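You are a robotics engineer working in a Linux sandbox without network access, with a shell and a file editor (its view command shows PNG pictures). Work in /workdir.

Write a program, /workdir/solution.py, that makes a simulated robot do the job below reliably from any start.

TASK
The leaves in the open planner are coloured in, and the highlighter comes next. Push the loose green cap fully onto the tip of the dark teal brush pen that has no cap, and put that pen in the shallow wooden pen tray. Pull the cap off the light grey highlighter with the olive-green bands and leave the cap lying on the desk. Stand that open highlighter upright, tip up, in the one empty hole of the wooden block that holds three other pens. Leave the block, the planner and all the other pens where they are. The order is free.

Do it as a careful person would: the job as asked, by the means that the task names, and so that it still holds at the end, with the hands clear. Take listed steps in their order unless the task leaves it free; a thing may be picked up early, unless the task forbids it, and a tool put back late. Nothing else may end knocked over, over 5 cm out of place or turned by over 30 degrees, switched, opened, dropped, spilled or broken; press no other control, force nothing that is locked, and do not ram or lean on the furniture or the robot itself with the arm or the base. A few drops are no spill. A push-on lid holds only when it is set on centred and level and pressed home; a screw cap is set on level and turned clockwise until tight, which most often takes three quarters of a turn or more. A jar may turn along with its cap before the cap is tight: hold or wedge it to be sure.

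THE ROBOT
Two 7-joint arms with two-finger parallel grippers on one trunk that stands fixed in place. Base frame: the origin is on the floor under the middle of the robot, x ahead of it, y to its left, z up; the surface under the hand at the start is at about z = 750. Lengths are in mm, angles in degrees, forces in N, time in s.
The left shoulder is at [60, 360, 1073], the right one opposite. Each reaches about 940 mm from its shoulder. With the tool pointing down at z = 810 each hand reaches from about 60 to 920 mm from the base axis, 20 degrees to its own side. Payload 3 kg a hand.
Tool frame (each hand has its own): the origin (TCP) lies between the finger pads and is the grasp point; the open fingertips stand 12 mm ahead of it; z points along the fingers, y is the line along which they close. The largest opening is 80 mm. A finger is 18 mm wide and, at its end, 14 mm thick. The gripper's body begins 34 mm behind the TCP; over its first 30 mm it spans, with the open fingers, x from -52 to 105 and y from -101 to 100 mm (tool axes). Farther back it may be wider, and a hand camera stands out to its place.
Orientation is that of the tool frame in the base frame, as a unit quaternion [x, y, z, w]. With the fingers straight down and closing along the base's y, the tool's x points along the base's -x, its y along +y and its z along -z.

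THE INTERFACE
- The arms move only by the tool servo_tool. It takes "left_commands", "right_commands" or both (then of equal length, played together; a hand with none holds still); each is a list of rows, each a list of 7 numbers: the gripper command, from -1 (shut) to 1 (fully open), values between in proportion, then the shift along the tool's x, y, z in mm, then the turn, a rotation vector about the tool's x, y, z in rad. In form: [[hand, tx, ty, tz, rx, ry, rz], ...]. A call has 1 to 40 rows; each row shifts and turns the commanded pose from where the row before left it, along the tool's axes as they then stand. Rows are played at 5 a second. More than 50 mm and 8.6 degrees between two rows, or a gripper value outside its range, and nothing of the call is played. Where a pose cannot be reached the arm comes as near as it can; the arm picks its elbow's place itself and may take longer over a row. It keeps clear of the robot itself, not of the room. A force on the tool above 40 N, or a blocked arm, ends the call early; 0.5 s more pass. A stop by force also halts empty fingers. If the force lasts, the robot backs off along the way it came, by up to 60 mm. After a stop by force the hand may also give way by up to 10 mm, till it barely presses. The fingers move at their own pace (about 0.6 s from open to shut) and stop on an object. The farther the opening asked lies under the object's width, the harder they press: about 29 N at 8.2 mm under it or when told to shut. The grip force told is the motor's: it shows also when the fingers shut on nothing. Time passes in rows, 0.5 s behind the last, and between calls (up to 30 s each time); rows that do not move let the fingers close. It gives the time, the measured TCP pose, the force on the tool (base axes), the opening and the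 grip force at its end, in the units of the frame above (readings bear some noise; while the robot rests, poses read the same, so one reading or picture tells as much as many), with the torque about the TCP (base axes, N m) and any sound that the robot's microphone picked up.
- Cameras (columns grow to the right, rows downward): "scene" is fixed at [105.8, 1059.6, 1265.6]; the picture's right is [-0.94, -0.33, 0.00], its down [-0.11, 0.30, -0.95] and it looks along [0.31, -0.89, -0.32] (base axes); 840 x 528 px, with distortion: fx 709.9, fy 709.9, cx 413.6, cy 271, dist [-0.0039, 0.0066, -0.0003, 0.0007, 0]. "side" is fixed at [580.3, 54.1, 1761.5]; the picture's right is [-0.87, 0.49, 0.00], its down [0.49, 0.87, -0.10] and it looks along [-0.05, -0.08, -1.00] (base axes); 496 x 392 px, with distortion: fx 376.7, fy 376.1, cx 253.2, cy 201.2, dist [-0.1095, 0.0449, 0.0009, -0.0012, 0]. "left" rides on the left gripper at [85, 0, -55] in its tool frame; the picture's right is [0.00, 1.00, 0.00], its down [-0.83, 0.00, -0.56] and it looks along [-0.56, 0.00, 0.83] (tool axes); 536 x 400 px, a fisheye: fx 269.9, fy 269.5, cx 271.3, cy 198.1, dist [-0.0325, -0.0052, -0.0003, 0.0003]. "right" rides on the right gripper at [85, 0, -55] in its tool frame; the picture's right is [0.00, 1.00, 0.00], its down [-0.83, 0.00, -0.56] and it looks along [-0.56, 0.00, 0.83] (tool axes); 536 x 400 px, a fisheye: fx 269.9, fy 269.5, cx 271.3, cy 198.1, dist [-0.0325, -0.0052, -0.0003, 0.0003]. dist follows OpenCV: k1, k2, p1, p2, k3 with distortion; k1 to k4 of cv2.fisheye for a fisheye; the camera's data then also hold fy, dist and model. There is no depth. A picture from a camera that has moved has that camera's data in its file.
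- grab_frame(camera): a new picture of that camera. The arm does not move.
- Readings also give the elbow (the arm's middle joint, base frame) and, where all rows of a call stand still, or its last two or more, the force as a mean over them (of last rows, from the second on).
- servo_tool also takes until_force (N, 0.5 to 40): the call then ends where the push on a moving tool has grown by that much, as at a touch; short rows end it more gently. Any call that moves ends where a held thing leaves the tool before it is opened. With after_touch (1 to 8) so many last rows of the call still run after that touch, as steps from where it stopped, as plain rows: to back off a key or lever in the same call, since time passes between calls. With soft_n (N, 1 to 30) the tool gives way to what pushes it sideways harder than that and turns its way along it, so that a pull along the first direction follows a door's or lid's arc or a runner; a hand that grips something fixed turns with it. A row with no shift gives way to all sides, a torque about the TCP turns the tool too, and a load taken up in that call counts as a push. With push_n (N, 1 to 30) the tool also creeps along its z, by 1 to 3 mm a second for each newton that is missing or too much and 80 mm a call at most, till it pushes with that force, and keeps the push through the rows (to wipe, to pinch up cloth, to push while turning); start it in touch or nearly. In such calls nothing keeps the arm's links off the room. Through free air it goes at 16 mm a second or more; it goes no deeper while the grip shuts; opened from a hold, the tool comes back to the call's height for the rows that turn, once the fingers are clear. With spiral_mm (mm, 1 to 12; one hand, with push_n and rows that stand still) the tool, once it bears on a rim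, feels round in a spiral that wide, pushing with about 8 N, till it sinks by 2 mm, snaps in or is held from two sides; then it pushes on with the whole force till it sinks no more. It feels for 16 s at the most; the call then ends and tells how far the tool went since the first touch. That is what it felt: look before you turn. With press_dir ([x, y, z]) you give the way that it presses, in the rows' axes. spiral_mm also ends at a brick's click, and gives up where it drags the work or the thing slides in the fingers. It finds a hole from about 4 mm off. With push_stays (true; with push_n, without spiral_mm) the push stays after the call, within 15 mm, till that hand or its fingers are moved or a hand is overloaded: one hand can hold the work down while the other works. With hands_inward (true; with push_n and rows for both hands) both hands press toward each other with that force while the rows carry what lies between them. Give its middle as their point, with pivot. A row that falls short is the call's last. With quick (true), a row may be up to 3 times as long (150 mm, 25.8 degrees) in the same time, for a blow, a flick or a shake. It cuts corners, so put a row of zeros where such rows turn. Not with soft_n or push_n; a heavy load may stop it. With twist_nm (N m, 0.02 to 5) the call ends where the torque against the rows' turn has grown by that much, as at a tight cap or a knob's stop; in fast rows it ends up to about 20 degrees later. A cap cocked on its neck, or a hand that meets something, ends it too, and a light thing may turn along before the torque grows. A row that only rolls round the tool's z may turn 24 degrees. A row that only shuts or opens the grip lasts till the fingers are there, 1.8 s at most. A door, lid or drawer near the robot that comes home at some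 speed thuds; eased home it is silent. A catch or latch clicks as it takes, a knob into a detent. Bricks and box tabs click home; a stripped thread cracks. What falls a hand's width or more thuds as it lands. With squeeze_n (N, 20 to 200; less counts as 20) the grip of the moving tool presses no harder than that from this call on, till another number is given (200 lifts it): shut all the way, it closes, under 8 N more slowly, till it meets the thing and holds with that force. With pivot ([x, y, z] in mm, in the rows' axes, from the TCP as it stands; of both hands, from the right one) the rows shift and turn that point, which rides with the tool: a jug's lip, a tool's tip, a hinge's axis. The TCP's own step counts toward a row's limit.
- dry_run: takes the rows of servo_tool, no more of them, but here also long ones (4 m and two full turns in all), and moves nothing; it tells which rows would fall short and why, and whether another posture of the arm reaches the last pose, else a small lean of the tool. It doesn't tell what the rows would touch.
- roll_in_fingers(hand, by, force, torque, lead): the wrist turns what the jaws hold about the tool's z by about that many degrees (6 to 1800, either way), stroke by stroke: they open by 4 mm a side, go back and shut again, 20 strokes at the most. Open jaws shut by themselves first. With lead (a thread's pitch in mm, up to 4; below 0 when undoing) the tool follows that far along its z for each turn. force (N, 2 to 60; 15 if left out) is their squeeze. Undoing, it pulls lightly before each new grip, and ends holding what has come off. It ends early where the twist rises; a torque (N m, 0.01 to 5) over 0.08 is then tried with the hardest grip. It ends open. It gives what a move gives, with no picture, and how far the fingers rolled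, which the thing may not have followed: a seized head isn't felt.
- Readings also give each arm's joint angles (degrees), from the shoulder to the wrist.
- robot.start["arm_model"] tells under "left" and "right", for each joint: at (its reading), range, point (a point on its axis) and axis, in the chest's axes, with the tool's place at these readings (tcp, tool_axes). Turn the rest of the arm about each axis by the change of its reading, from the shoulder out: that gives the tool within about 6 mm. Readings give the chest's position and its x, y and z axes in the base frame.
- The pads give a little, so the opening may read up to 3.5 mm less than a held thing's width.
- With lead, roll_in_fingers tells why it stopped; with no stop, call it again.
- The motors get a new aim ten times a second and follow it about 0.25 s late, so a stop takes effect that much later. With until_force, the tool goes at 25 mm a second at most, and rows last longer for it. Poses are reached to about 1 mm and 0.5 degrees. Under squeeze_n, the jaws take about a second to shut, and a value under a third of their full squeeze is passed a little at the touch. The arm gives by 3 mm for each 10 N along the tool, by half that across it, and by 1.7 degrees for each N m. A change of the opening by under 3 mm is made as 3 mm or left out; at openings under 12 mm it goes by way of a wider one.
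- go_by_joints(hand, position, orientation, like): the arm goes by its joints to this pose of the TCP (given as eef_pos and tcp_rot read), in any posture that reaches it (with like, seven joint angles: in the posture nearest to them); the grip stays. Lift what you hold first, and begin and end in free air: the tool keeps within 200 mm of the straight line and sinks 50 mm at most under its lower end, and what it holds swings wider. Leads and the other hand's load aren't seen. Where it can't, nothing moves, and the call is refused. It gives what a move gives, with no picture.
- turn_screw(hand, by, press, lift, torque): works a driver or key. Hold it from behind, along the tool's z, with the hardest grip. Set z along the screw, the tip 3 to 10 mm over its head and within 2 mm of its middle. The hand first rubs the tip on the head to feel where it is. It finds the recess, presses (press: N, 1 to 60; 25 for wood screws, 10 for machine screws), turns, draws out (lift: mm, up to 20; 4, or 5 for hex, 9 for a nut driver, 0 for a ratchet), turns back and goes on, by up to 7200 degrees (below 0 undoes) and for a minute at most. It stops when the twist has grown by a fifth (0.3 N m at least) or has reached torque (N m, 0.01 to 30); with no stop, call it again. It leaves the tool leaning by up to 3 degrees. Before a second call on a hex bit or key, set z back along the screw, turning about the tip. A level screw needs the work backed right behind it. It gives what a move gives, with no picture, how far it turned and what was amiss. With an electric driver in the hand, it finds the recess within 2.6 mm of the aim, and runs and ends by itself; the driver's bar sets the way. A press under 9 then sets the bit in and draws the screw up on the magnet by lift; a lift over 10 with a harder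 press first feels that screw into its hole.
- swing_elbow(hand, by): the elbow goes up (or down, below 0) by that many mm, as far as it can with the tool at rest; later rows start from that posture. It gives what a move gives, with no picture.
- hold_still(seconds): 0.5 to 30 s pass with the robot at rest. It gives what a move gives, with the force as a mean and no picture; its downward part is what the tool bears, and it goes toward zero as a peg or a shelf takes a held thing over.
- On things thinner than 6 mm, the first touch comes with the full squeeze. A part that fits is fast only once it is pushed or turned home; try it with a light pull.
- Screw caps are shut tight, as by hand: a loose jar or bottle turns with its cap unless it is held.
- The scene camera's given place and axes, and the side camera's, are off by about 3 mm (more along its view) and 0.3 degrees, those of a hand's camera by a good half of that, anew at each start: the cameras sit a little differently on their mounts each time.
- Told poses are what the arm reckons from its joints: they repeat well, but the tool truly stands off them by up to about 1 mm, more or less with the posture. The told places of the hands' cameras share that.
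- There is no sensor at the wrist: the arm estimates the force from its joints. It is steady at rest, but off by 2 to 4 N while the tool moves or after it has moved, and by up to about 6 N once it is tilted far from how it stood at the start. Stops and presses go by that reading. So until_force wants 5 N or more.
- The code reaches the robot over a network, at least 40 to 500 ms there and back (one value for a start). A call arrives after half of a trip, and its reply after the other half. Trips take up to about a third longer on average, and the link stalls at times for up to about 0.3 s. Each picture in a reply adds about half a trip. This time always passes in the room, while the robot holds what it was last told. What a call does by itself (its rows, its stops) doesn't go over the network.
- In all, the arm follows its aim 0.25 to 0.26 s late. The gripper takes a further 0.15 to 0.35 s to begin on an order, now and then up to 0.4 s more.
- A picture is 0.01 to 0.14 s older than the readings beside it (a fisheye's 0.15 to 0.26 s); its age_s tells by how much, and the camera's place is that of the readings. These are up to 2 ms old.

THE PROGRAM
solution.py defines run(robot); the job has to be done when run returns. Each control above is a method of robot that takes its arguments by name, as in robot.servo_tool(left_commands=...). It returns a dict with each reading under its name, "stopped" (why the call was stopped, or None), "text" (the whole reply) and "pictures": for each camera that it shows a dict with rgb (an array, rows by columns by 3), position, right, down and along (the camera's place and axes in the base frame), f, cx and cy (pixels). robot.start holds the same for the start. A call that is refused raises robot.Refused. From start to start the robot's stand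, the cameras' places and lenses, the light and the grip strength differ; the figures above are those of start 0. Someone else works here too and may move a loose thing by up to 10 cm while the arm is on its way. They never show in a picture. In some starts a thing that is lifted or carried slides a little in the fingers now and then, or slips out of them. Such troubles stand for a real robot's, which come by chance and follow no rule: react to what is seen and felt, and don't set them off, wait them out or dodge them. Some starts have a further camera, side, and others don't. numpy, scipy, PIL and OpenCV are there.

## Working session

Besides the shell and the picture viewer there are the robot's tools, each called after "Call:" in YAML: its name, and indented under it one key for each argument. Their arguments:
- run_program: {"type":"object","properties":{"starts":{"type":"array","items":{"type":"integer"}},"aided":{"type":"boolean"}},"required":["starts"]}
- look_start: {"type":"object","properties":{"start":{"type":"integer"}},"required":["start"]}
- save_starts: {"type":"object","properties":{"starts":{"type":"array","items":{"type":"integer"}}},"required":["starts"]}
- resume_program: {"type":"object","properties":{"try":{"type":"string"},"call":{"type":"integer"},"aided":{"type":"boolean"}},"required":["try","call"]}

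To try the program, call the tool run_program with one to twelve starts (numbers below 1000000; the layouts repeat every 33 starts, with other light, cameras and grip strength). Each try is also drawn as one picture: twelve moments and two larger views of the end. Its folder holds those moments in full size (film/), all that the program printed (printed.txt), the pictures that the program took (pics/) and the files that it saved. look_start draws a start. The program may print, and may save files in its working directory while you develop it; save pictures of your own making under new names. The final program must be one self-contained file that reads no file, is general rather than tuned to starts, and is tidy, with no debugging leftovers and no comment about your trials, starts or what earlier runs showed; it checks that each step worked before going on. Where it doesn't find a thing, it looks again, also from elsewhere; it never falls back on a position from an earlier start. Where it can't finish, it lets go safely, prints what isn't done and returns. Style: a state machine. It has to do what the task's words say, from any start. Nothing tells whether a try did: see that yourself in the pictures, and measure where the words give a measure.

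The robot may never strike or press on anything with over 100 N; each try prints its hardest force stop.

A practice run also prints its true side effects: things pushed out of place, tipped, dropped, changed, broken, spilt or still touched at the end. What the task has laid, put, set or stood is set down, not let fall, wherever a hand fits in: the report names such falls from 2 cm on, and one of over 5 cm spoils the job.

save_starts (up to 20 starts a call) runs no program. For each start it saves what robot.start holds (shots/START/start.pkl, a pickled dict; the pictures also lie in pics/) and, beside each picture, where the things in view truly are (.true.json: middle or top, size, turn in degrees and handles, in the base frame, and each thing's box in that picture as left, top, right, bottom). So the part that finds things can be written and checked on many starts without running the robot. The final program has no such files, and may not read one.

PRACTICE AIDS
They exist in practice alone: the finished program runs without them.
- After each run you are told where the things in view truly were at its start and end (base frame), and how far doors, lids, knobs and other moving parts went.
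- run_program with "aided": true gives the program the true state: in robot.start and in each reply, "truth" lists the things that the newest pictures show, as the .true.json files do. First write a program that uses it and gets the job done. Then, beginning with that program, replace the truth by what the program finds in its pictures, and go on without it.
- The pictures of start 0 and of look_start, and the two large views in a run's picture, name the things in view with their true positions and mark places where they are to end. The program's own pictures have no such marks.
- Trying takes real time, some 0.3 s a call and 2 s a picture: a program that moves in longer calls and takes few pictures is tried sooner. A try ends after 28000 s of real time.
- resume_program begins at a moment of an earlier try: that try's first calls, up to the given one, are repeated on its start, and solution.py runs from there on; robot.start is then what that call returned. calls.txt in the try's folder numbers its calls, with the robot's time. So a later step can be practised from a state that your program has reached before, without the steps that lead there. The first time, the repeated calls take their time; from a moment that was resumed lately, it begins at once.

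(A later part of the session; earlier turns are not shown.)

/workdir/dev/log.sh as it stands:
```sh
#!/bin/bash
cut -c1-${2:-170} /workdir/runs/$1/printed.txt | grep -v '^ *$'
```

```bash
cd /workdir && ls runs | tail -10 && dev/log.sh 032_start7 200 | head -150
```

```text
030_start3
030_start4
031_start3
031_start4
032_start12
032_start13
032_start5
032_start6
032_start7
032_start8
  0.0 c0 SURVEY highlighter
    scan v02r brush pen         0.89/1.0 [ 774.5 -151.5  758.8] az89 el-2 o1.0 err[ 6.5  2.5 -8.2]
    scan v02r brush pen         0.77/1.0 [ 426.8 -196.7  749.8] az-180 el-9 o1.0 err[-341.2  -42.7  -17.2]
    scan v03l brush pen         0.84/1.0 [ 773.  -166.3  754.9] az98 el7 o1.0 err[  5.  -12.3 -12.1]
    scan v03l brush pen         0.73/1.0 [ 767.4 -157.3  769.2] az-82 el-7 o0.9 err[-0.6 -3.3  2.2]
    scan v04r brush pen         0.95/1.0 [ 769.8 -150.4  761.9] az95 el-0 o1.0 err[ 1.8  3.6 -5.1]
    scan v04r brush pen         0.74/1.0 [ 771.4 -161.7  760.6] az-86 el3 o0.9 err[ 3.4 -7.7 -6.4]
    scan v03l green cap         0.96/1.0 [669.7  -3.8 761. ] az60 el-2 o1.0
    scan v04r green cap         0.97/1.0 [670.6   1.4 761.2] az61 el1 o1.0
    scan v01l highlighter       0.91/1.0 [416.3  50.  754.8] az-180 el-1 o0.9 err[-1.7  0.  -1.2]
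    scan v02r highlighter       0.88/1.0 [417.9  48.6 756.7] az179 el-2 o0.9 err[-0.1 -1.4  0.7]
    scan v01l pen tray          0.80/0.8 [ 449.5 -199.3  749.1] az0 el-0 o0.6
    scan v02r pen tray          0.85/1.0 [ 450.  -200.   748.9] az180 el-0 o0.8
    scan v02r pen tray          0.85/1.0 [ 450.  -200.   748.9] az-0 el0 o0.8
    scan v01l wooden block      0.88/1.0 [518.4 167.6 749.5] az90 el-0 o0.9
    scan v01l wooden block      0.72/1.0 [517.6 167.9 749.8] az-89 el0 o0.8
    scan v02r wooden block      0.88/0.9 [519.  165.  750.2] az-90 el0 o0.9
    scan v02r wooden block      0.78/0.9 [519.1 165.  750.1] az90 el0 o0.8
  5.2 c6 FETCH highlighter left
    scan v05l highlighter       0.93/1.0 [416.2  50.3 753.6] az180 el1 o0.8 err[-1.8  0.3 -2.4]
    scan v05l highlighter       0.66/1.0 [372.   50.4 758.8] az-0 el-4 o0.6 err[-46.    0.4   2.8]
    see  v05l highlighter       0.93/1.0 [416.2  50.3 754. ] az180 el1 o0.8 err[-1.8  0.3 -2. ]
    GRASP [18.0, 0.0, 0.0, 0.0, 0.0, 10.9, 0.0]
    see  v06l highlighter       0.91/1.0 [416.1  51.  754.8] az-180 el0 o0.8 err[-1.9  1.  -1.2]
    see  v07l highlighter       0.89/1.0 [416.1  50.8 754.5] az-180 el-0 o0.8 err[-1.9  0.8 -1.5]
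     43.3 c16 touch left True at [398.6  50.6 762.1] off [ 0.8 -0.2 10.2]
     45.1 c17 jaws left 0 9.9 27.5
    see  v08l highlighter*      0.94/0.5 [-17.5   1.1   7.5] az-0 el0 o0.9 err[-2.2  1.5 -0.8]
    fuse highlighter [-17.6   0.2   7.5] az-0 el0  err[-2.2  0.6 -0.8]
 46.8 c19 UNCAP
    spot 0.0 [ 640. -250.  750.] az180 el0
    see  v09l highlighter*      0.89/0.5 [-17.4   1.1   7.5] az-0 el-0 o0.9 err[-0.6 -0.4  1.6]
    fuse highlighter [-17.4   0.4   7.5] az-0 el-0  err[ 0.1 -0.5  1.5]
    see  v10l highlighter*      0.87/0.5 [-16.4   1.2   6.9] az-0 el-0 o0.8 err[-1.5 -0.4  2.2]
    see  v11r highlighter*      0.59/0.8 [-18.   -0.5   5.6] az-0 el-1 o0.8 err[0.2 0.9 0.6]
    see  v11r highlighter*      0.59/0.8 [-17.8  -0.5   5.8] az-0 el-1 o0.8 err[0.2 0.7 0.8]
    see  v11r highlighter*      0.59/0.8 [-17.9  -0.5   5.6] az-0 el-1 o0.8 err[0.3 0.8 0.6]
    see  v11r highlighter*      0.46/0.6 [-37.4  -0.4  -1.7] az-0 el2 o0.8 err[  0.2   8.1 -18.9]
    fuse highlighter [-17.    0.4   6.8] az-0 el-0  err[-0.7 -0.4  1.5]
     64.8 c27 jaws right 0 12.5 26.3
       heard: pop
    see  v12l highlighter*      0.43/0.5 [-20.8   1.2   7.8] az-1 el-1 o0.6 err[-1.7 -0.5 -2.3]
    see  v12l open highlighter* 0.81/0.5 [-16.7   1.2   7.1] az-0 el-0 o0.8 err[-1.7  0.2  1.8]
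 69.5 c30 LAY_CAP
    spot 0.0 [ 640. -250.  750.] az180 el0
    see  v14r highlighter's cap* 0.93/0.3 [0.9 2.4 4.9] az0 el-2 o0.9 err[-0.7  2.4  0.1]
    fuse highlighter's cap [0.7 0.5 4.9] az0 el-1  err[-0.5  0.5  0. ]
    spot 36.0 [ 640. -250.  750.] az180 el0
     91.2 c38 touch right True at [ 641.3 -250.8  762.8] off [ 0.7 -0.3 10.1]
     94.1 c40 jaws right 25 25.5 0.0
    scan v15r highlighter's cap 0.94/1.0 [ 640.4 -244.   758.3] az-179 el1 o0.9 err[-0.6  0.   3.3]
    scan v15r highlighter's cap 0.87/1.0 [ 640.2 -243.8  759.3] az0 el-0 o0.9 err[-0.8  0.2  4.3]
    see  v15r highlighter's cap 0.94/1.0 [ 640.5 -243.9  758. ] az-179 el0 o0.9 err[-0.5  0.1  3. ]
 98.1 c43 STAND
    scan v16r wooden block      0.94/1.0 [519.4 168.  749.3] az90 el-0 o1.0
    scan v16r wooden block      0.82/1.0 [519.9 168.2 748.8] az-90 el0 o0.8
    see  v16r wooden block      0.94/1.0 [519.8 168.2 748.9] az90 el-0 o1.0
    see  v17l open highlighter* 0.81/0.5 [-16.8   0.9   7.1] az-0 el-0 o0.9 err[-0.4 -0.7  2.4]
    fuse open highlighter [-16.8   0.5   7. ] az-0 el-0  err[ 0.  -0.6  2.4]
       heard: thud
DROPPED open highlighter from [520.3 206.6 914.4] troubles before 0
Trouble while trying to stand the highlighter in the block: the left hand has lost its load
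119.2 c52 RECOVER
    120.9 c53 jaws left 13 12.9 0.0
128.3 c55 FETCH open highlighter left
    see  v18l open highlighter  0.18/1.0 [518.4 206.  758.3] az125 el2 o0.4 err[ -1.6  -0.  -57.7]
Trouble while trying to stand the highlighter in the block: the open highlighter is not where it was
136.3 c57 RECOVER
136.3 c57 SURVEY open highlighter
    scan v21l open highlighter  0.61/1.0 [657.  125.2 765.5] az-159 el-2 o0.8 err[137.  -80.8 -50.5]
Trouble while trying to stand the highlighter in the block: the open highlighter is nowhere to be seen
149.8 c69 RECOVER
163.4 c71 SURVEY open highlighter
    scaC v27l open highlighter  0.63/1.0 [566.7 144.7 768.9] az129 el7 o0.9 err[ 46.7 -61.3 -47.1]
    scaC v29l open highlighter  0.65/1.0 [725.7 148.1 768.4] az-161 el3 o0.7 err[205.7 -57.9 -47.6]
    scaC v33l open highlighter  0.76/0.9 [663.8 141.2 773.9] az-161 el-0 o0.9 err[143.8 -64.8 -42.1]
    scaC v33l open highlighter  0.70/1.0 [706.2 155.1 773.2] az-160 el0 o0.8 err[186.2 -50.9 -42.8]
    (look-alike) [663.8 141.2 773.9]
    (look-alike) [706.2 155.1 773.2]
    (look-alike) [692.5 151.3 774.1]
    scaC v34r open highlighter  0.61/1.0 [ 821.4 -135.4  765.6] az-157 el5 o0.9 err[ 301.4 -341.4  -50.4]
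Trouble while trying to stand the highlighter in the block: the open highlighter is nowhere to be seen
176.4 c83 RECOVER
176.4 c83 SURVEY open highlighter
    scaC v35l open highlighter  0.66/1.0 [656.3 120.5 765.5] az-162 el1 o0.7 err[136.3 -85.5 -50.5]
    scaC v35l open highlighter  0.66/1.0 [678.3 130.4 767.8] az19 el1 o0.7 err[158.3 -75.6 -48.2]
    (look-alike) [656.3 120.5 765.5]
    (look-alike) [678.3 130.4 767.8]
    (look-alike) [719.1 145.5 768.6]
Trouble while trying to stand the highlighter in the block: the open highlighter is nowhere to be seen
196.1 c89 RECOVER
209.7 c91 SURVEY open highlighter
    scan v41l open highlighter  0.62/1.0 [656.3 126.1 767.2] az-158 el-3 o0.9 err[136.3 -79.9 -48.8]
    scaC v40r open highlighter  0.61/1.0 [ 662.7 -107.7  769.5] az-70 el1 o0.9 err[ 142.7 -313.7  -46.5]
    scaC v41l open highlighter  0.76/0.9 [662.9 130.3 769.5] az23 el4 o0.9 err[142.9 -75.7 -46.5]
    (look-alike) [662.9 130.3 769.5]
    (look-alike) [656.9 129.3 770.6]
    scaC v43l open highlighter  0.70/1.0 [702.2 143.7 769.7] az22 el4 o0.9 err[182.2 -62.3 -46.3]
    scaC v43l open highlighter  0.70/1.0 [673.6 132.9 769. ] az20 el0 o0.8 err[153.6 -73.1 -47. ]
    (look-alike) [702.2 143.7 769.7]
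    (look-alike) [673.6 132.9 769. ]
    (look-alike) [714.5 146.4 767.6]
    scaC v44r open highlighter  0.62/1.0 [ 828.4 -130.   769.9] az-157 el11 o0.9 err[ 308.4 -336.   -46.1]
Trouble while trying to stand the highlighter in the block: the open highlighter is nowhere to be seen
221.8 c103 RECOVER
241.2 c105 SURVEY open highlighter
    scaC v47l open highlighter  0.64/1.0 [568.6 144.  766.9] az130 el7 o0.8 err[ 48.6 -62.  -49.1]
    scaC v49l open highlighter  0.70/1.0 [710.2 142.6 767.3] az-162 el5 o0.8 err[190.2 -63.4 -48.7]
    (look-alike) [710.2 142.6 767.3]
    (look-alike) [712.7 143.7 767.3]
    scaC v53l open highlighter  0.76/0.9 [664.3 141.5 774. ] az-161 el-0 o0.9 err[144.3 -64.5 -42. ]
    scaC v53l open highlighter  0.70/1.0 [696.4 152.9 773.9] az-161 el-0 o0.8 err[176.4 -53.1 -42.1]
    (look-alike) [664.3 141.5 774. ]
    (look-alike) [696.4 152.9 773.9]
    (look-alike) [723.7 163.6 774.9]
    scaC v54r open highlighter  0.61/1.0 [ 821.4 -134.4  765.4] az-158 el5 o0.9 err[ 301.4 -340.4  -50.6]
253.8 c117 FETCH open highlighter left
    see  v55l open highlighter  -0.01/1.0 [562.4 150.7 764.9] az126 el9 o0.1 err[ 42.4 -55.3 -51.1]
Trouble while trying to stand the highlighter in the block: the open highlighter is not where it was
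271.0 c119 RECOVER
271.0 c119 SURVEY open highlighter
    scaC v56l open highlighter  0.64/1.0 [656.1 119.8 763.5] az-162 el0 o0.7 err[136.1 -86.2 -52.5]
    scaC v56l open highlighter  0.62/1.0 [691.  133.8 766.4] az20 el1 o0.6 err[171.  -72.2 -49.6]
    (look-alike) [656.1 119.8 763.5]
    (look-alike) [691.  133.8 766.4]
Trouble while trying to stand the highlighter in the block: the open highlighter is nowhere to be seen
279.7 c125 RECOVER
289.9 c126 SURVEY open highlighter
    scaC v61r open highlighter  0.61/1.0 [ 663.6 -106.7  769. ] az-71 el2 o0.9 err[ 143.6 -312.7  -47. ]
    scaC v61r open highlighter  0.60/1.0 [652.4 -74.  767.9] az111 el1 o0.9 err[ 132.4 -280.   -48.1]
    scaC v62l open highlighter  0.75/0.9 [661.9 133.2 772.5] az22 el4 o0.9 err[141.9 -72.8 -43.5]
    (look-alike) [661.9 133.2 772.5]
    (look-alike) [656.9 130.  771.5]
    scaC v63r open highlighter  0.62/1.0 [ 667.1 -109.1  769.2] az-71 el2 o0.8 err[ 147.1 -315.1  -46.8]
    scaC v64l open highlighter  0.72/1.0 [673.2 132.3 767.9] az21 el2 o0.9 err[153.2 -73.7 -48.1]
    scaC v64l open highlighter  0.71/1.0 [713.7 145.1 766.2] az-164 el6 o0.9 err[193.7 -60.9 -49.8]
    (look-alike) [673.2 132.3 767.9]
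    (look-alike) [713.7 145.1 766.2]
    (look-alike) [691.7 138.1 767.1]
    scaC v65r open highlighter  0.61/1.0 [ 788.9 -144.1  770.7] az18 el4 o0.9 err[ 268.9 -350.1  -45.3]
Trouble while trying to stand the highlighter in the block: the open highlighter is nowhere to be seen
302.0 c138 RECOVER
322.0 c140 SURVEY open highlighter
    scaC v68l open highlighter  0.62/1.0 [567.9 143.5 767.6] az128 el7 o0.9 err[ 47.9 -62.5 -48.4]
    scaC v70l open highlighter  0.67/1.0 [716.2 146.7 771.6] az-160 el-1 o0.8 err[196.2 -59.3 -44.4]
    (look-alike) [716.2 146.7 771.6]
    (look-alike) [716.  145.6 769.9]
    scaC v74l open highlighter  0.75/0.9 [661.9 139.8 773.4] az-160 el-1 o0.9 err[141.9 -66.2 -42.6]
    scaC v74l open highlighter  0.70/1.0 [690.8 150.3 773.6] az-161 el-0 o0.8 err[170.8 -55.7 -42.4]
    (look-alike) [661.9 139.8 773.4]
```

```bash
cd /workdir && wc -l src/*.py && cat src/p3_job.py
```

```text
   86 src/p0_head.py
  454 src/p1_vision.py
  223 src/p2_rig.py
  702 src/p3_job.py
 1465 total


# ---------------------------------------------------------------- room to work in

WORKPLACE = np.array([640.0, -250.0, DESK])  # where the two hands, held level, meet with ease


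def bare(view, points):
    return np.maximum(view.paint_at("wood", points), view.paint_at("pale", points)) > 0.4


class DeskMap:
    """Which patches round the workplace were bare when they were last seen."""

    grain, elbow_room = 3.0, 39.0

    def __init__(self):
        steps = np.arange(-300, 300, self.grain)
        self.cells = grid(WORKPLACE[0] + steps, WORKPLACE[1] + steps, DESK)
        self.bare = np.zeros(self.cells.shape[:2], np.uint8)

    def update(self, view):
        seen = view.sees(self.cells) & (np.linalg.norm(self.cells - view.camera.place, axis=-1) < 420)
        self.bare[seen] = bare(view, self.cells)[seen]

    def spot(self, length, cost, tray):
        """The middle and the direction of a bare strip that long, off the tray and where the cost is least."""
        free = np.pad(cv2.medianBlur(self.bare, 3)[1:-1, 1:-1], 1)
        if tray:
            free[(np.abs(tray.inner(self.cells)[..., :2]) < TRAY.half).all(axis=-1)] = 0
        room = self.grain * cv2.distanceTransform(free, cv2.DIST_L2, 5)
        reach = int(length / 2 / self.grain)
        choices = []
        for heading in (180, 160, 140, 120, 100):
            end = np.rint(reach * level(heading)[1::-1]).astype(int)
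            strip = cv2.line(np.zeros((2 * reach + 1,) * 2, np.uint8), reach - end, reach + end, 1)
            total = cost + 20 * np.maximum(self.elbow_room - cv2.erode(room, strip), 0)
            choices.append((total.min(), Pose(self.cells.reshape(-1, 3)[total.argmin()], attitude(heading))))
        return min(choices, key=lambda choice: choice[0])[1]


def free_lane(view, tray):
    """A line in the tray along the widest bare strip of its floor, as far askew as that allows: it is longer so."""
    half_x, half_y = TRAY.half - TRAY.wall
    across = np.arange(-half_y + 2, half_y, 2.0)
    cells = tray.outer(grid(np.linspace(-0.8, 0.8, 17) * half_x, across, TRAY.floor))
    seen = view.sees(cells)
    taken = np.r_[-half_y, across[(seen & bare(view, cells)).sum(axis=0) < 0.55 * seen.sum(axis=0)], half_y]
    widest = np.argmax(np.diff(taken))
    low, high = taken[widest:widest + 2]
    return Pose((0, (low + high) / 2, TRAY.floor), attitude(np.clip((high - low - 48) / 3.3, 0, 16)))


def is_piled(shape, pose, tray):
    """Whether a pen lies on top of those in the tray."""
    inside = tray and (np.abs(tray.inner(pose.place)[:2]) < TRAY.half).all()
    return bool(inside) and shape not in CAPS and pose.place[2] > DESK + TRAY.floor + shape.radius(0) + 3.5


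def lies_in_tray(sighting, tray):
    """Whether both ends of a pen show between the tray's walls."""
    view, shape, pen = sighting.view, sighting.guess.shape, sighting.pose
    tray = sight(view, Guess(TRAY, tray, TRAY.slack)).pose
    ray = pen.place - view.camera.place
    pen = pen.shifted(ray * (tray.place[2] + TRAY.floor + shape.radii.max() - pen.place[2]) / ray[2])
    return (np.abs(tray.inner([pen.along(shape.rear), pen.along(shape.front)])[:, :2]) < TRAY.half - TRAY.wall).all()


def clears(tool, block):
    """Whether a hand can come to this pose along its fingers without meeting the block or its pens."""
    x, y, z = tool.inner(block.outer(BLOCK.solid())).T
    fingers = (np.abs(x) < 16) & (np.abs(y) < 45) & (z < 18)
    palm = (np.abs(x) < 44) & (np.abs(y) < 112) & (z < -22)
    camera = (x > -70) & (x < 120) & (np.abs(y) < np.where(z < -85, 65, 35)) & (z < -22)
    return not (fingers | palm | camera).any()


# ---------------------------------------------------------------- the job

# Which hand takes a thing, at which station, and between which stations the hold is fit for fine work.
Hold = namedtuple("Hold", "side station least most")
HOLDS = {
    PEN: Hold("right", 32, 22, 40),
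    CAPPED_PEN: Hold("right", 26, 15, 41),
    PEN_CAP: Hold("left", 5, -6, 16),
    CAPPED_MARKER: Hold("left", 18, 6, 32),
    MARKER: Hold("left", 18, 6, 42),
    MARKER_CAP: Hold("right", 0, -15, 15),
}
CAPS = (PEN_CAP, MARKER_CAP)  # short enough to be pinched end to end, and to come to rest on end
# A way to take a thing: where and how the hand is set relative to it, what the jaws close on, and how handy it is.
Grasp = namedtuple("Grasp", "station yaw tilt lean aside width cost")
HELD_SLACK = (3, 0.8, 1.5, 0, 3, 0.5)
END_ON = -33.0  # the slope at which a load points at the hand's camera
CAMERA_DIP = 15.0  # how far a hand may tilt toward its camera with the fingertips on the desk
HELD_ENOUGH, HELD_SURE = 0.5, 0.8  # scores for a thing in a hand, where shade dulls its paints
FACING = turn((180, 0, 0))  # from the axes of one level hand to those of the other
SKEW = 30.0  # hands that are this far from facing each other see with both cameras what one alone cannot
SKEWED = turn((180 + SKEW, 0, 0))

# A step's state, what it needs in the hands, whether it is fine work, and what it needs on the desk.
Step = namedtuple("Step", "aim state loads fine fixtures")
STEPS = (
    Step("set the green cap on the brush pen", "mate", (PEN, PEN_CAP), True, ()),
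    Step("push the green cap home", "press", (CAPPED_PEN,), True, ()),
    Step("lay the brush pen in the tray", "stow", (CAPPED_PEN,), False, (TRAY,)),
    Step("pull the cap off the highlighter", "uncap", (CAPPED_MARKER,), True, ()),
    Step("lay the highlighter's cap on the desk", "lay_cap", (MARKER_CAP,), False, ()),
    Step("stand the highlighter in the block", "stand", (MARKER,), True, (BLOCK,)),
    Step("take the hands clear", "withdraw", (), False, ()),
)
PATIENCE = 20  # troubles after which a step is given up

# Viewpoints of the left hand, which the right one mirrors: x, y, height over the desk and pitch.
VIEWPOINTS = (((540, 185, 250, 22), (720, 150, 220, 12)),
              ((450, 125, 220, 20), (600, 330, 230, 15), (740, 300, 200, 5), (660, 125, 210, 15)),
              ((450, 380, 240, 15), (560, 240, 240, 30), (730, 125, 200, -15), (700, 420, 210, 0)))


def held(shape, side, pose):
    return Guess(shape, pose, HELD_SLACK, side)


def above_desk(shape, sighting):
    """The pose of a sighting, moved along the line of sight if it lies lower than the desk allows."""
    pose, eye = sighting.pose, sighting.view.camera.place
    ray = pose.along(np.clip(pose.inner(eye)[0], shape.rear, shape.front)) - eye
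    return pose.shifted(ray * max(DESK + shape.radius(0) - pose.place[2], 0) / ray[2])


def lying(pose):
    """Where a thing would lie that fell from this pose."""
    return Pose((*pose.place[:2], DESK + Rod.rest), turn(azimuth_of(pose.axes[:, 0]) * UP))


def slope_of(load):
    """The angle by which the load's end on the camera's side points away from the palm."""
    x, _, z = load.pose.axes[:, 0]
    return np.degrees(np.arcsin(z * np.sign(x)))


def pivoted(load, slope):
    """The load turned between the pads to this slope."""
    pads = Pose((0, 0, 7))
    return load._replace(pose=pads * Pose(axes=turn((0, slope_of(load) - slope, 0))) * pads.inverse() * load.pose)


def is_handy(load, fine=True):
    hold, station = HOLDS[load.shape], load.pose.inner(np.zeros(3))[0]
    square = load.pose.axes[0, 0] > 0.9 and -10 < slope_of(load) < 8
    return load.hand == hold.side and (not fine or square and hold.least <= station <= hold.most)


def is_end_to_end(pose):
    return abs(pose.axes[1, 0]) > 0.7


def in_fingers(tool, pose):
    """The pose that a pen or a cap has in the tool frame once the pads have squared it up."""
    pose = tool.inverse() * pose
    direction = unit(pose.axes[:, 0] * [1, is_end_to_end(pose), 1])
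    across = unit(np.cross([0, 0, 1], direction))
    return Pose(pose.place * [1, 0, 1], np.transpose([direction, across, np.cross(direction, across)]))


def grasps(shape, pose):
    """The ways to take a thing: across it at several stations, and a cap also end to end or from the top."""
    if is_upright(pose):
        top = np.sign(pose.axes[2, 0]) * (shape.length / 2 - 8)
        return [Grasp(top, yaw, -CAMERA_DIP, 0, 0, 2 * shape.radius(top), 0) for yaw in range(0, 360, 30)]
    hold = HOLDS[shape]
    stations = {part * shape.rear: 4.5 + 2 * part for part in (0.1, 0.3, 0.5, 0.7, 0.85)}
    stations.update({hold.least + 4: 1, hold.most - 4: 1, hold.station: 0})
    slants = [(tilt, 0) for tilt in (-CAMERA_DIP, -8, 0, 8, 18, 30)] + [(0, lean) for lean in (-9, -6, -3, 3, 6, 9)]
    ways = [Grasp(station, yaw, tilt, lean, 0, 2 * shape.radius(station),
                  stations[station] + yaw / 45 + abs(tilt) / 6 + lean ** 2 / 12)
            for station, yaw, (tilt, lean) in product(stations, (0, 180), slants)]
    if shape in CAPS:
        ways += [Grasp(0, yaw + skew, tilt, 0, aside, shape.length,
                       7 + (abs(skew) / 10 + abs(aside) / 4) ** 2 + tilt / 6)
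                 for yaw, skew, aside, tilt in product((90, 270), range(-24, 25, 8), range(-6, 7, 3), (0, 15))]
    return ways


def likeness(way, others):
    return sum(int(way.station == each.station) + int(abs(way.width - each.width) < 5) for each in others)


def grasp_tool(shape, pose, way):
    """The tool's pose for a grasp, with the fingertips on the ground if the thing lies."""
    direction = level(0) if is_upright(pose) else pose.axes[:, 0]
    along = attitude(azimuth_of(direction), np.degrees(np.arcsin(direction[2])))
    axes = along @ turn((0, 0, way.yaw)) @ turn((way.lean, way.tilt, 0))
    corner = np.abs(along[:, 2] @ axes) @ (FINGER_HALF, 19, FINGERTIP)
    place = pose.along(way.station) + (shape.radius(way.station) - corner) * along[:, 2]
    return Pose(place + way.aside * axes[:, 0], axes)


def crowding(view, tool, width, tray):
    """The cost of what is in the way of the fingers: other things in the picture, and the tray's walls."""
    aside = width / 2 + np.linspace(3, 23, 11)
    feet = tool.outer(grid(np.linspace(-1, 1, 9) * (FINGER_HALF + 2), np.r_[-aside, aside], FINGERTIP - 6))
    cost = 30 * view.paint_at("thing", feet).mean()
    if tray:
        outside = (np.abs(tray.inner(feet)[..., :2]) - TRAY.half).max(axis=-1)
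        on_wall = (-TRAY.wall < outside) & (outside < 0)
        cost += 15 * on_wall.any() + 50 * on_wall.mean()
    return cost


class Job:
    """The state machine: each state does one thing, checks it and gives the next state."""

    def __init__(self, robot):
        self.rig, self.desk = Rig(robot), DeskMap()
        # The things that are in no hand, each with its pose, or None while that is not known.
        self.places = dict.fromkeys((PEN, PEN_CAP, CAPPED_MARKER, TRAY, BLOCK))
        self.first_views, self.surveys = [], 0
        self.step, self.done, self.too_far = None, set(), set()
        self.troubles, self.misses, self.bad_grasps = Counter(), Counter(), defaultdict(list)

    def run(self):
        state = self.choose
        while state:
            try:
                state = state()
            except (Trouble, ValueError, cv2.error) as trouble:  # the last two: a picture that cannot be fitted
                print(f"Trouble while trying to {self.step.aim}: {trouble}")
                self.troubles[self.step.state] += 1
                state = self.choose if state == self.recover else self.recover
        for step in STEPS:
            if step.state not in self.done:
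                print("Not done:", step.aim)

    # ---- what to do next

    def is_open(self, step):
        there = [*self.places, *(load.shape for load in self.rig.loads.values() if load)]
        return (step.state not in self.done and self.troubles[step.state] < PATIENCE
                and all(shape in there for shape in step.loads))

    def choose(self):
        self.places.update({shape: lying(pose) for shape, pose in self.rig.dropped.items()})
        self.rig.dropped.clear()
        steps = [step for step in STEPS if self.is_open(step)]
        if not steps:
            return None
        step = self.step = steps[0]
        for side, load in self.rig.loads.items():
            if load and (not any(load.shape in later.loads for later in steps)
                         or load.shape in step.loads and not is_handy(load, step.fine)):
                return partial(self.put_down, side)
        for shape in step.fixtures + tuple(sorted(step.loads, key=lambda s: self.taker(s) == HOLDS[s].side)):
            if shape in self.places and not self.places[shape]:
                return partial(self.survey, shape)
            if shape in self.places and shape in step.loads:
                side = self.taker(shape)
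                return partial(self.put_down, side) if self.rig.loads[side] else partial(self.fetch, shape, side)
        return getattr(self, step.state)

    def taker(self, shape):
        """The hand that is to pick a thing up: the usual one, unless it lies too far from that."""
        usual, pose = HOLDS[shape].side, self.places.get(shape)
        far = bool(pose) and span(usual, pose.place) > max(FULL_SPAN, span(other(usual), pose.place))
        return other(usual) if far != (shape in self.too_far) else usual

    def complete(self):
        self.done.add(self.step.state)
        return self.choose

    def recover(self):
        """Open the empty hands, take both out of the way and ease the arms."""
        rig = self.rig
        for side in SIDES:
            if not rig.loads[side] and rig.grips[side] == SHUT:
                rig.release(side)
        rig.part()
        for side in SIDES:
            rig.untwist(side)
        return self.choose

    # ---- finding things

    def best_sighting(self, views, shape):
        """The best sighting of a thing on the desk; the more often it was missed, the odder the ways it may lie."""
        misses = self.misses[shape]
        enough = shape.enough - 0.02 * min(misses, 4)

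        def scans(pitch, crowded=False):
            return [(s.score * s.share, s) for view in views for s in scan(view, shape, pitch, crowded)
                    if s.score * s.share > enough and not self.is_other(s)]

        found = scans(0)
        if self.places[shape]:
            known = [sight(view, Guess(shape, self.places[shape], shape.slack)) for view in views]
            found += [(s.score + 0.02, s) for s in known if s.score > enough - 0.08 and s.share > 0.4]
        if shape in CAPS and misses:
            found += scans(90) + scans(-90)
        if shape in HOLDS and misses > 1 and not found:
            found = scans(0, crowded=True)
        return max(found, key=lambda pair: pair[0], default=(0, None))[1]

    def is_other(self, sighting):
        """What the job has made or let fall is not to be mistaken for a look-alike that lay there from the start."""
        guess = sighting.guess._replace(pose=sighting.pose)
        if guess.shape in (CAPPED_PEN, MARKER, MARKER_CAP) or guess.crowded or is_upright(guess.pose):
            before = (sight(view, guess) for view in self.first_views)
< truncated lines 313-415 >
...sps(shape, pose)}
        costs = {way: way.cost + crowding(view, tool, way.width, tray) + 3 * likeness(way, self.bad_grasps[shape])
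                 for way, tool in tools.items() if can_turn(side, tool) and (not block or clears(tool, block))}
        for way in sorted(costs, key=costs.get)[:40]:
            if self.rig.reaches(side, tools[way]):
                return way
        self.too_far ^= {shape}
        raise Trouble(f"the {shape.name} is out of the {side} hand's reach")

    def fetch(self, shape, side):
        rig, pose = self.rig, self.places[shape]
        rig.grips[side] = WIDE
        heading = azimuth_of(pose.axes[:, 0]) + 100 * self.misses[shape]
        sighting = self.find(self.overlook(side, pose.place, heading, 100 if is_upright(pose) else -20), shape)
        pose, way = sighting.pose, self.plan_grasp(side, sighting)

        rig.move({side: rig.route(side, backed(grasp_tool(shape, pose, way), 60))}, stride=25)
        girth = max(way.width, 2 * shape.radii.max())
        rig.grips[side] = girth + 13
        for distance in (30, 24):
            sighting = sight(rig.look(side), sighting.guess._replace(pose=pose, slack=(4, 3, 8, 0, 4, 3)))
            if not shows(sighting):
                raise Trouble(f"the {shape.name} does not show under the hand")
            pose = self.places[shape] = above_desk(shape, sighting)
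            tool = grasp_tool(shape, pose, way)
            rig.move({side: [backed(tool, distance)]}, stride=10)

        sink = 1 + 3 * len(self.bad_grasps[shape]) if is_piled(shape, pose, self.places[TRAY]) else 10
        grounded = rig.touch(side, backed(tool, -sink), stride=1.25)
        if tool.inner(rig.pose(side).place)[2] < -6:  # a finger stands on something beside it
            rig.move({side: [backed(rig.pose(side), 4)]})
            rig.jaws(side, girth + 4)
            grounded = rig.touch(side, backed(tool, -sink))
        in_hand = in_fingers(backed(tool, 1) if grounded else rig.pose(side), pose)
        if tool.inner(rig.pose(side).place)[2] > -9:
            rig.jaws(side, SHUT, GENTLE if shape in CAPS else FIRM)
        if not -4 < rig.opening(side) - way.width < 3.5:
            self.bad_grasps[shape].append(way)
            raise Trouble(f"the fingers did not get round the {shape.name} alone")
        del self.places[shape], self.misses[shape]
        self.bad_grasps[shape].clear()
        self.too_far.discard(shape)
        rig.loads[side] = held(shape, side, in_hand)
        rig.move({side: [backed(rig.pose(side), 45)]}, stride=12)
        self.inspect(side)
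        return self.choose

    def tool_to_lay(self, side, ground):
        """The tool's pose for laying its load along a line on the ground, whichever way round is easier."""
        load = self.rig.loads[side]
        self.rig.loads[side] = pivoted(load, np.clip(slope_of(load), -CAMERA_DIP, 30))  # the ground does the rest
        middle = Pose((-(load.shape.rear + load.shape.front) / 2, 0, -load.shape.radii.max()))
        tools = [self.rig.tool_for(side, ground * Pose(axes=turn((0, 0, flip))) * middle) for flip in (0, 180)]
        return min(tools, key=lambda tool: abs(steering(side, tool)[0] - easy_heading(side, tool.place)))

    def lay(self, side, ground):
        """Lower the load till it or the fingers meet the ground, let go, and see where it lies."""
        rig, shape = self.rig, self.rig.loads[side].shape
        tool = self.tool_to_lay(side, ground)
        rig.move({side: [tool.shifted(14 * UP)]}, stride=15)
        if not rig.touch(side, tool.shifted(-8 * UP)):
            raise Trouble(f"the {shape.name} met no ground")
        pose = self.places[shape] = rig.load_pose(side)
        rig.shift(side, 2 * UP)
        rig.release(side)
        rig.move({side: [backed(rig.pose(side), 40)]}, stride=15)
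        rig.grips[side] = WIDE
        return self.find(self.overlook(side, pose.place, steering(side, tool)[0]), shape)

    def lay_on_desk(self, side):
        rig, shape = self.rig, self.rig.loads[side].shape
        sides = {side, HOLDS[shape].side}
        self.overlook(side, self.spot(sides=sides).place + (0, 60 * OUTWARD[side], 0), 180)
        self.inspect(side)
        ground = self.spot(shape.length, sides)
        rig.travel({side: self.tool_to_lay(side, ground).shifted(80 * UP)})
        return self.lay(side, ground)

    def put_down(self, side):
        """Lay a load on the bare desk, to be taken again in a better hold or left there."""
        self.troubles[self.step.state] += 1
        self.lay_on_desk(side)
        return self.choose

    def insert(self, tool_at, most, least):
        """Lower the left hand's load till it bears; where that comes too soon, it is on a rim and tries beside it."""
        rig = self.rig
        for offset in ((0, 0), (2, 0), (-2, 0), (0, 2), (0, -2)):
            rig.move({"left": [tool_at(-4, offset)]}, stride=4)
            for depth in (7, most):
                if rig.touch("left", tool_at(depth, offset), force=6, stride=1.5):
                    break
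            if rig.pose("left").place[2] < tool_at(least, offset).place[2]:
                return True
            rig.move({"left": [tool_at(-4, offset)]}, stride=5)
        return False

    # ---- the brush pen

    def plant(self):
        """Stand the held brush pen on its rear end, so that the desk takes the push on the cap."""
        rig = self.rig
        upright = Pose(self.spot().place - PEN.rear * UP, attitude(INWARD["right"] - SKEW, 90))
        rig.travel({"right": rig.tool_for("right", upright.shifted(30 * UP)), "left": resting("left", True)})
        self.inspect("right")
        self.check_hold("right")
        rig.move({"right": [rig.tool_for("right", upright.shifted(10 * UP))]}, stride=10)
        if not rig.touch("right", rig.tool_for("right", upright.shifted(-10 * UP))):
            raise Trouble("the brush pen did not meet the desk")
        load, gap = rig.loads["right"], rig.load_pose("right").along(PEN.rear)[2] - DESK
        rig.loads["right"] = load._replace(pose=load.pose * Pose((-gap, 0, 0)))
        self.check_hold("right")

    def cap_tool(self, depth, offset=(0, 0)):
        """The left tool's pose with the pen's tip that deep in the cap, which is set back and aside by the offset."""
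        back, aside = offset
        cap = self.rig.load_pose("right") * Pose(axes=SKEWED) * Pose((PEN.front - PEN_CAP.rear - depth, aside, -back))
        return self.rig.tool_for("left", cap)

    def mate(self):
        """Measure pen and cap side by side and one over the other, then lower the cap onto the tip."""
        rig = self.rig
        self.plant()
        rig.move({"left": rig.route("left", self.cap_tool(-10, (130, 0)))})
        loads, sightings = dict(rig.loads), []
        loads["right"] = loads["right"]._replace(slack=(0.8, *HELD_SLACK[1:]))
        for stops in (((38, (60, 16)), (38, (32, 16))), ((-8, (32, 16)), (-8, (0, 0)))):
            rig.move({"left": [self.cap_tool(*stop) for stop in stops]}, stride=12)
            views = [rig.look(side) for side in SIDES]
            sightings += [self.sight_load(view, loads[side]) for view in views for side in SIDES]
            if not all(sightings[-2:]):
                self.inspect("left")
                raise Trouble("the cap and the pen's tip do not show")
            self.adopt(sightings)
            self.check_hold("left")

        if not self.insert(self.cap_tool, most=42, least=19):
            raise Trouble("the cap does not go onto the pen")
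        rig.release("left")
        rig.loads["right"] = rig.loads["right"]._replace(shape=CAPPED_PEN)
        rig.shift("left", 45 * UP)
        return self.complete()

    def press(self):
        """Push on the cap's end with the side of the shut fingers till it snaps home."""
        rig = self.rig
        if rig.load_pose("right").along(PEN.rear)[2] > DESK + 10:
            self.plant()
        top = rig.load_pose("right") * Pose(axes=SKEWED) * Pose((CAPPED_PEN.front + FINGER_HALF, 0, -1))
        if np.linalg.norm(rig.pose("left").place - top.place) > 60:
            rig.move({"left": rig.route("left", top.shifted(30 * UP))})
        rig.jaws("left", SHUT)
        rig.move({"left": [top.shifted(12 * UP)]}, stride=8)
        rig.sounds, firm = "", False
        if rig.touch("left", top.shifted(-5 * UP)):
            for force in (20, 28):
                firm = rig.touch("left", rig.pose("left").shifted(-28 * UP), force)
                if "snap" in rig.sounds:
                    break
        home = "snap" in rig.sounds or firm and rig.pose("left").place[2] < top.place[2] + 3
        rig.move({"left": [top.shifted(30 * UP)]}, stride=10)
        rig.make_way("left", [top])
        self.inspect("right")
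        if not home:
            raise Trouble("the cap has not gone home")
        return self.complete()

    def stow(self):
        rig = self.rig
        far = self.find(self.overlook("right", self.places[TRAY].place + (0, 70 * OUTWARD["right"], 0), 180), TRAY)
        tray = far.pose
        lane = free_lane(far.view, tray)
        rig.travel({"right": self.tool_to_lay("right", tray * lane).shifted(80 * UP)})

        view, load = rig.look("right"), rig.loads["right"]
        near, in_hand = sight(view, Guess(TRAY, tray, TRAY.slack)), self.sight_load(view, load)
        if not in_hand or slope_of(load._replace(pose=in_hand.pose)) < -CAMERA_DIP:
            return partial(self.put_down, "right")
        self.adopt([far, near, in_hand])
        if not lies_in_tray(self.lay("right", self.places[TRAY] * lane), self.places[TRAY]):
            raise Trouble("the brush pen does not lie inside the tray")
        return self.complete()

    # ---- the highlighter

    def uncap(self):
        """Hold the highlighter upright with one hand and pull its cap straight up with the other."""
        rig = self.rig
        upright = Pose(self.spot().place + 108 * UP, attitude(INWARD["left"], 90))
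        at_cap = Pose((MARKER_CAP_SEAT, 0, 5), FACING)
        rig.grips["right"] = 32
        rig.travel({"left": resting("left", True), "right": backed(upright * at_cap, 140)})
        self.inspect("left")
        self.check_hold("left")
        rig.move({"left": rig.route("left", rig.tool_for("left", upright))})
        rig.move({"right": [backed(upright * at_cap, 50)]})
        sightings = [self.sight_load(rig.look(side), rig.loads["left"]) for side in SIDES]
        if not any(sightings):
            raise Trouble("the highlighter does not show in the hand")
        self.adopt(sightings)
        self.check_hold("left")

        load, marker = rig.loads["left"], rig.load_pose("left")
        rig.move({"right": [marker * at_cap]}, stride=12)
        rig.jaws("right", SHUT)
        if not 8 < rig.opening("right") < 17:
            raise Trouble("the fingers did not close on the highlighter's cap")
        in_right = in_fingers(rig.pose("right"), marker)
        rig.sounds = ""
        try:
            rig.shift("right", 14 * marker.axes[:, 0], stride=1.5)
            rig.shift("right", 30 * marker.axes[:, 0], stride=8)
        finally:
            self.sort_out(load, in_right)
        if "uncap" not in self.done:
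            raise Trouble("the cap is still on the highlighter")
        return self.choose

    def sort_out(self, load, in_right):
        """After the pull: tell by the sound, the jaws and a picture what each hand has now."""
        rig = self.rig
        in_left, in_grip = bool(rig.loads["left"]), rig.opening("right") > 4
        seen = load if in_left else held(CAPPED_MARKER, "right", in_right)
        view = rig.look(seen.hand)
        still_capped = sight(view, seen).score > max(sight(view, seen._replace(shape=MARKER)).score, HELD_ENOUGH)
        if still_capped and "pop" not in rig.sounds:
            if not in_left:
                rig.dropped.clear()
                rig.loads["right"] = seen
            return
        self.done.add("uncap")
        if in_left:
            rig.loads["left"] = load._replace(shape=MARKER)
        else:
            rig.dropped[MARKER] = rig.dropped.pop(CAPPED_MARKER)
        cap = in_right * Pose((MARKER_CAP_SEAT, 0, 0))
        if in_grip:
            rig.loads["right"] = held(MARKER_CAP, "right", cap)
        else:
            rig.dropped[MARKER_CAP] = rig.pose("right") * cap

    def lay_cap(self):
        if abs(self.lay_on_desk("right").pose.place[2] - DESK - 6) > 15:
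            raise Trouble("the highlighter's cap does not lie on the desk")
        return self.complete()

    def marker_tool(self, depth, offset=(0, 0)):
        """The left tool's pose with the highlighter's rear end that deep in the block's empty hole."""
        marker = Pose(BLOCK.hole + (*offset, -depth - MARKER.rear), attitude(180, 90))
        return self.rig.tool_for("left", self.places[BLOCK] * marker)

    def stand(self):
        """Lower the highlighter into the empty hole while the right hand's camera watches from the side."""
        rig = self.rig
        watch = Pose(BLOCK.hole - 125 * level(-65) + 165 * UP, attitude(115, -30))
        rig.travel({"left": self.places[BLOCK] * Pose((120, -120, 260), attitude(180, 90))})
        rig.move({"right": rig.route("right", self.places[BLOCK] * watch)})
        sightings = [self.find(rig.look("right"), BLOCK)]
        rig.move({"right": [self.places[BLOCK] * watch]})
        self.inspect("left")
        self.check_hold("left")
        load = rig.loads["left"]._replace(slack=(3, 0.8, 3, 0, 3, 0.5))
        rig.move({"left": [raised("left", self.marker_tool(-45))]}, stride=20)
        for depth in (-45, -7):
            rig.move({"left": [self.marker_tool(depth)]}, stride=20)
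            views = [rig.look(side) for side in SIDES]
            block = sight(views[1], Guess(BLOCK, self.places[BLOCK], BLOCK.slack))
            found = [self.sight_load(view, load) for view in views]
            if block.score < BLOCK.enough - 0.2 or not any(found):
                raise Trouble("the highlighter and the hole do not show")
            sightings += [block, *found]
            self.adopt(sightings)
            self.check_hold("left")
        self.adopt([*sightings, sight(views[0], Guess(BLOCK, self.places[BLOCK], BLOCK.slack), search=False)])

        if not self.insert(self.marker_tool, most=BLOCK.depth + 5, least=BLOCK.depth - 10):
            rig.move({"left": [self.marker_tool(-20)]}, stride=8)
            raise Trouble("the highlighter does not go into the hole")
        marker = rig.load_pose("left")
        rig.release("left")
        rig.move({"left": [backed(rig.pose("left"), 60)]}, stride=15)
        if not shows(sight(rig.look("right"), Guess(MARKER.beyond(-6), marker, (3, 3, 3, 0, 3, 3)))):
            self.places[MARKER] = None
            raise Trouble("the highlighter does not show in the hole")
        return self.complete()

    def withdraw(self):
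        self.rig.part()
        return self.complete()


def run(robot):
    Job(robot).run()
```

```bash
cd /workdir && sed -n 305,420p src/p3_job.py
```

```text
        guess = sighting.guess._replace(pose=sighting.pose)
        if guess.shape in (CAPPED_PEN, MARKER, MARKER_CAP) or guess.crowded or is_upright(guess.pose):
            before = (sight(view, guess) for view in self.first_views)
            return any(s.share > 0.5 and s.score > sighting.score - 0.25 for s in before)
        return False

    def find(self, view, shape):
        sighting = self.best_sighting([view], shape)
        self.places[shape] = sighting and sighting.pose
        if not sighting:
            self.misses[shape] += 1
            raise Trouble(f"the {shape.name} is not where it was")
        return sighting

    def overlook(self, side, point, heading, ahead=-20.0):
        """A picture from above a point, the wrist as near that heading as it turns with ease."""
        easy = easy_heading(side, point)
        heading = easy + np.clip(wrap(heading - easy), -150, 150)
        pose = Pose(point + ahead * level(heading), attitude(heading, 12))
        self.rig.travel({side: raised(side, pose)})
        view = self.rig.look(side)
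        self.desk.update(view)
        return view

    def survey(self, wanted):
        """Look the desk over for all that is missing, each time from other viewpoints."""
        rig, views = self.rig, []
        for x, y, height, pitch in VIEWPOINTS[self.surveys % len(VIEWPOINTS)]:
            rig.travel({side: Pose((x, np.copysign(y, SHOULDERS[side][1]), DESK + height), attitude(180, pitch))
                        for side in SIDES})
            views += [rig.look(side) for side in SIDES]
        self.surveys += 1
        self.first_views = self.first_views or views
        for view in views:
            self.desk.update(view)
        for shape in [shape for shape, pose in self.places.items() if not pose]:
            sighting = self.best_sighting(views, shape)
            self.places[shape] = sighting and sighting.pose
            self.misses[shape] += not sighting
        if not self.places[wanted]:
            raise Trouble(f"the {wanted.name} is nowhere to be seen")
        return self.choose

    def spot(self, length=0.0, sides=()):
        """Bare desk near the workplace: for these hands to reach down to or, with none named, for both held level."""
        cells, block = self.desk.cells, self.places[BLOCK]
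        excess = [span(side, cells) - EASY_SPAN for side in sides]
        if block:  # the wrist of a level hand stands far out behind it
            excess.append((220 if sides else 420) - np.linalg.norm(cells - block.place, axis=-1))
        cost = np.linalg.norm(cells - WORKPLACE, axis=-1) + 20 * np.maximum(excess, 0).sum(axis=0)
        return self.desk.spot(length, cost, self.places[TRAY])

    def sight_load(self, view, load):
        """A sighting of a held thing, which may have slid in the fingers; None if it does not show."""
        found = [s for s in [sight(view, load)] if s.share > 0.05]
        if not found or found[0].score < HELD_SURE:
            loose = load._replace(slack=load.slack * np.array([4, 1, 1, 1, 2, 1]))
            found += [s for s in (sight(view, pivoted(loose, slope)) for slope in (-15, 0, 15)) if s.share > 0.15]
        found = [s for s in found if s.score > HELD_ENOUGH]
        return max(found, key=lambda s: s.score + 0.1 * (s.guess is load), default=None)

    def adopt(self, sightings):
        """Take over the poses that fit these sightings best, for things in a hand and on the desk alike."""
        sightings = list(filter(None, sightings))
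        poses = fuse(sightings)
        for shape, side in ((s.guess.shape, s.guess.hand) for s in sightings):
            if side:
                self.rig.loads[side] = held(shape, side, poses[shape])
            else:
                self.places[shape] = poses[shape]

    def inspect(self, side):
        """Measure with a hand's own camera how it holds its load; one that does not show has sagged end on to it."""
        load = self.rig.loads[side]
        if is_end_to_end(load.pose):
            return
        view = self.rig.look(side)
        sighting = self.sight_load(view, load)
        if load.shape is CAPPED_PEN:
            self.check_cap(view, load, sighting.score if sighting else HELD_ENOUGH)
        if sighting:
            self.adopt([sighting])
        else:
            self.rig.loads[side] = pivoted(load, END_ON)

    def check_cap(self, view, load, score):
        """Notice it if the bare brush pen fits a picture much better than the capped one does."""
        uncapped = self.sight_load(view, load._replace(shape=PEN))
        if uncapped and uncapped.score > score + 0.2:
            self.adopt([uncapped])
            self.places[PEN_CAP] = None
            self.done -= {"mate", "press"}
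            raise Trouble("the cap has come off the pen")

    def check_hold(self, side):
        if not is_handy(self.rig.loads[side]):
            raise Trouble(f"the {self.rig.loads[side].shape.name} has slid in the fingers")

    # ---- taking and laying

    def plan_grasp(self, side, sighting):
        """The handiest grasp that has room and is within reach; those like one that has failed come later."""
        view, shape, pose = sighting.view, sighting.guess.shape, sighting.pose
        tray, block = self.places[TRAY], self.places[BLOCK]
        tray = tray and sight(view, Guess(TRAY, tray, TRAY.slack)).pose
        tools = {way: grasp_tool(shape, pose, way) for way in grasps(shape, pose)}
        costs = {way: way.cost + crowding(view, tool, way.width, tray) + 3 * likeness(way, self.bad_grasps[shape])
                 for way, tool in tools.items() if can_turn(side, tool) and (not block or clears(tool, block))}
        for way in sorted(costs, key=costs.get)[:40]:
            if self.rig.reaches(side, tools[way]):
                return way
        self.too_far ^= {shape}
        raise Trouble(f"the {shape.name} is out of the {side} hand's reach")

    def fetch(self, shape, side):
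        rig, pose = self.rig, self.places[shape]
```

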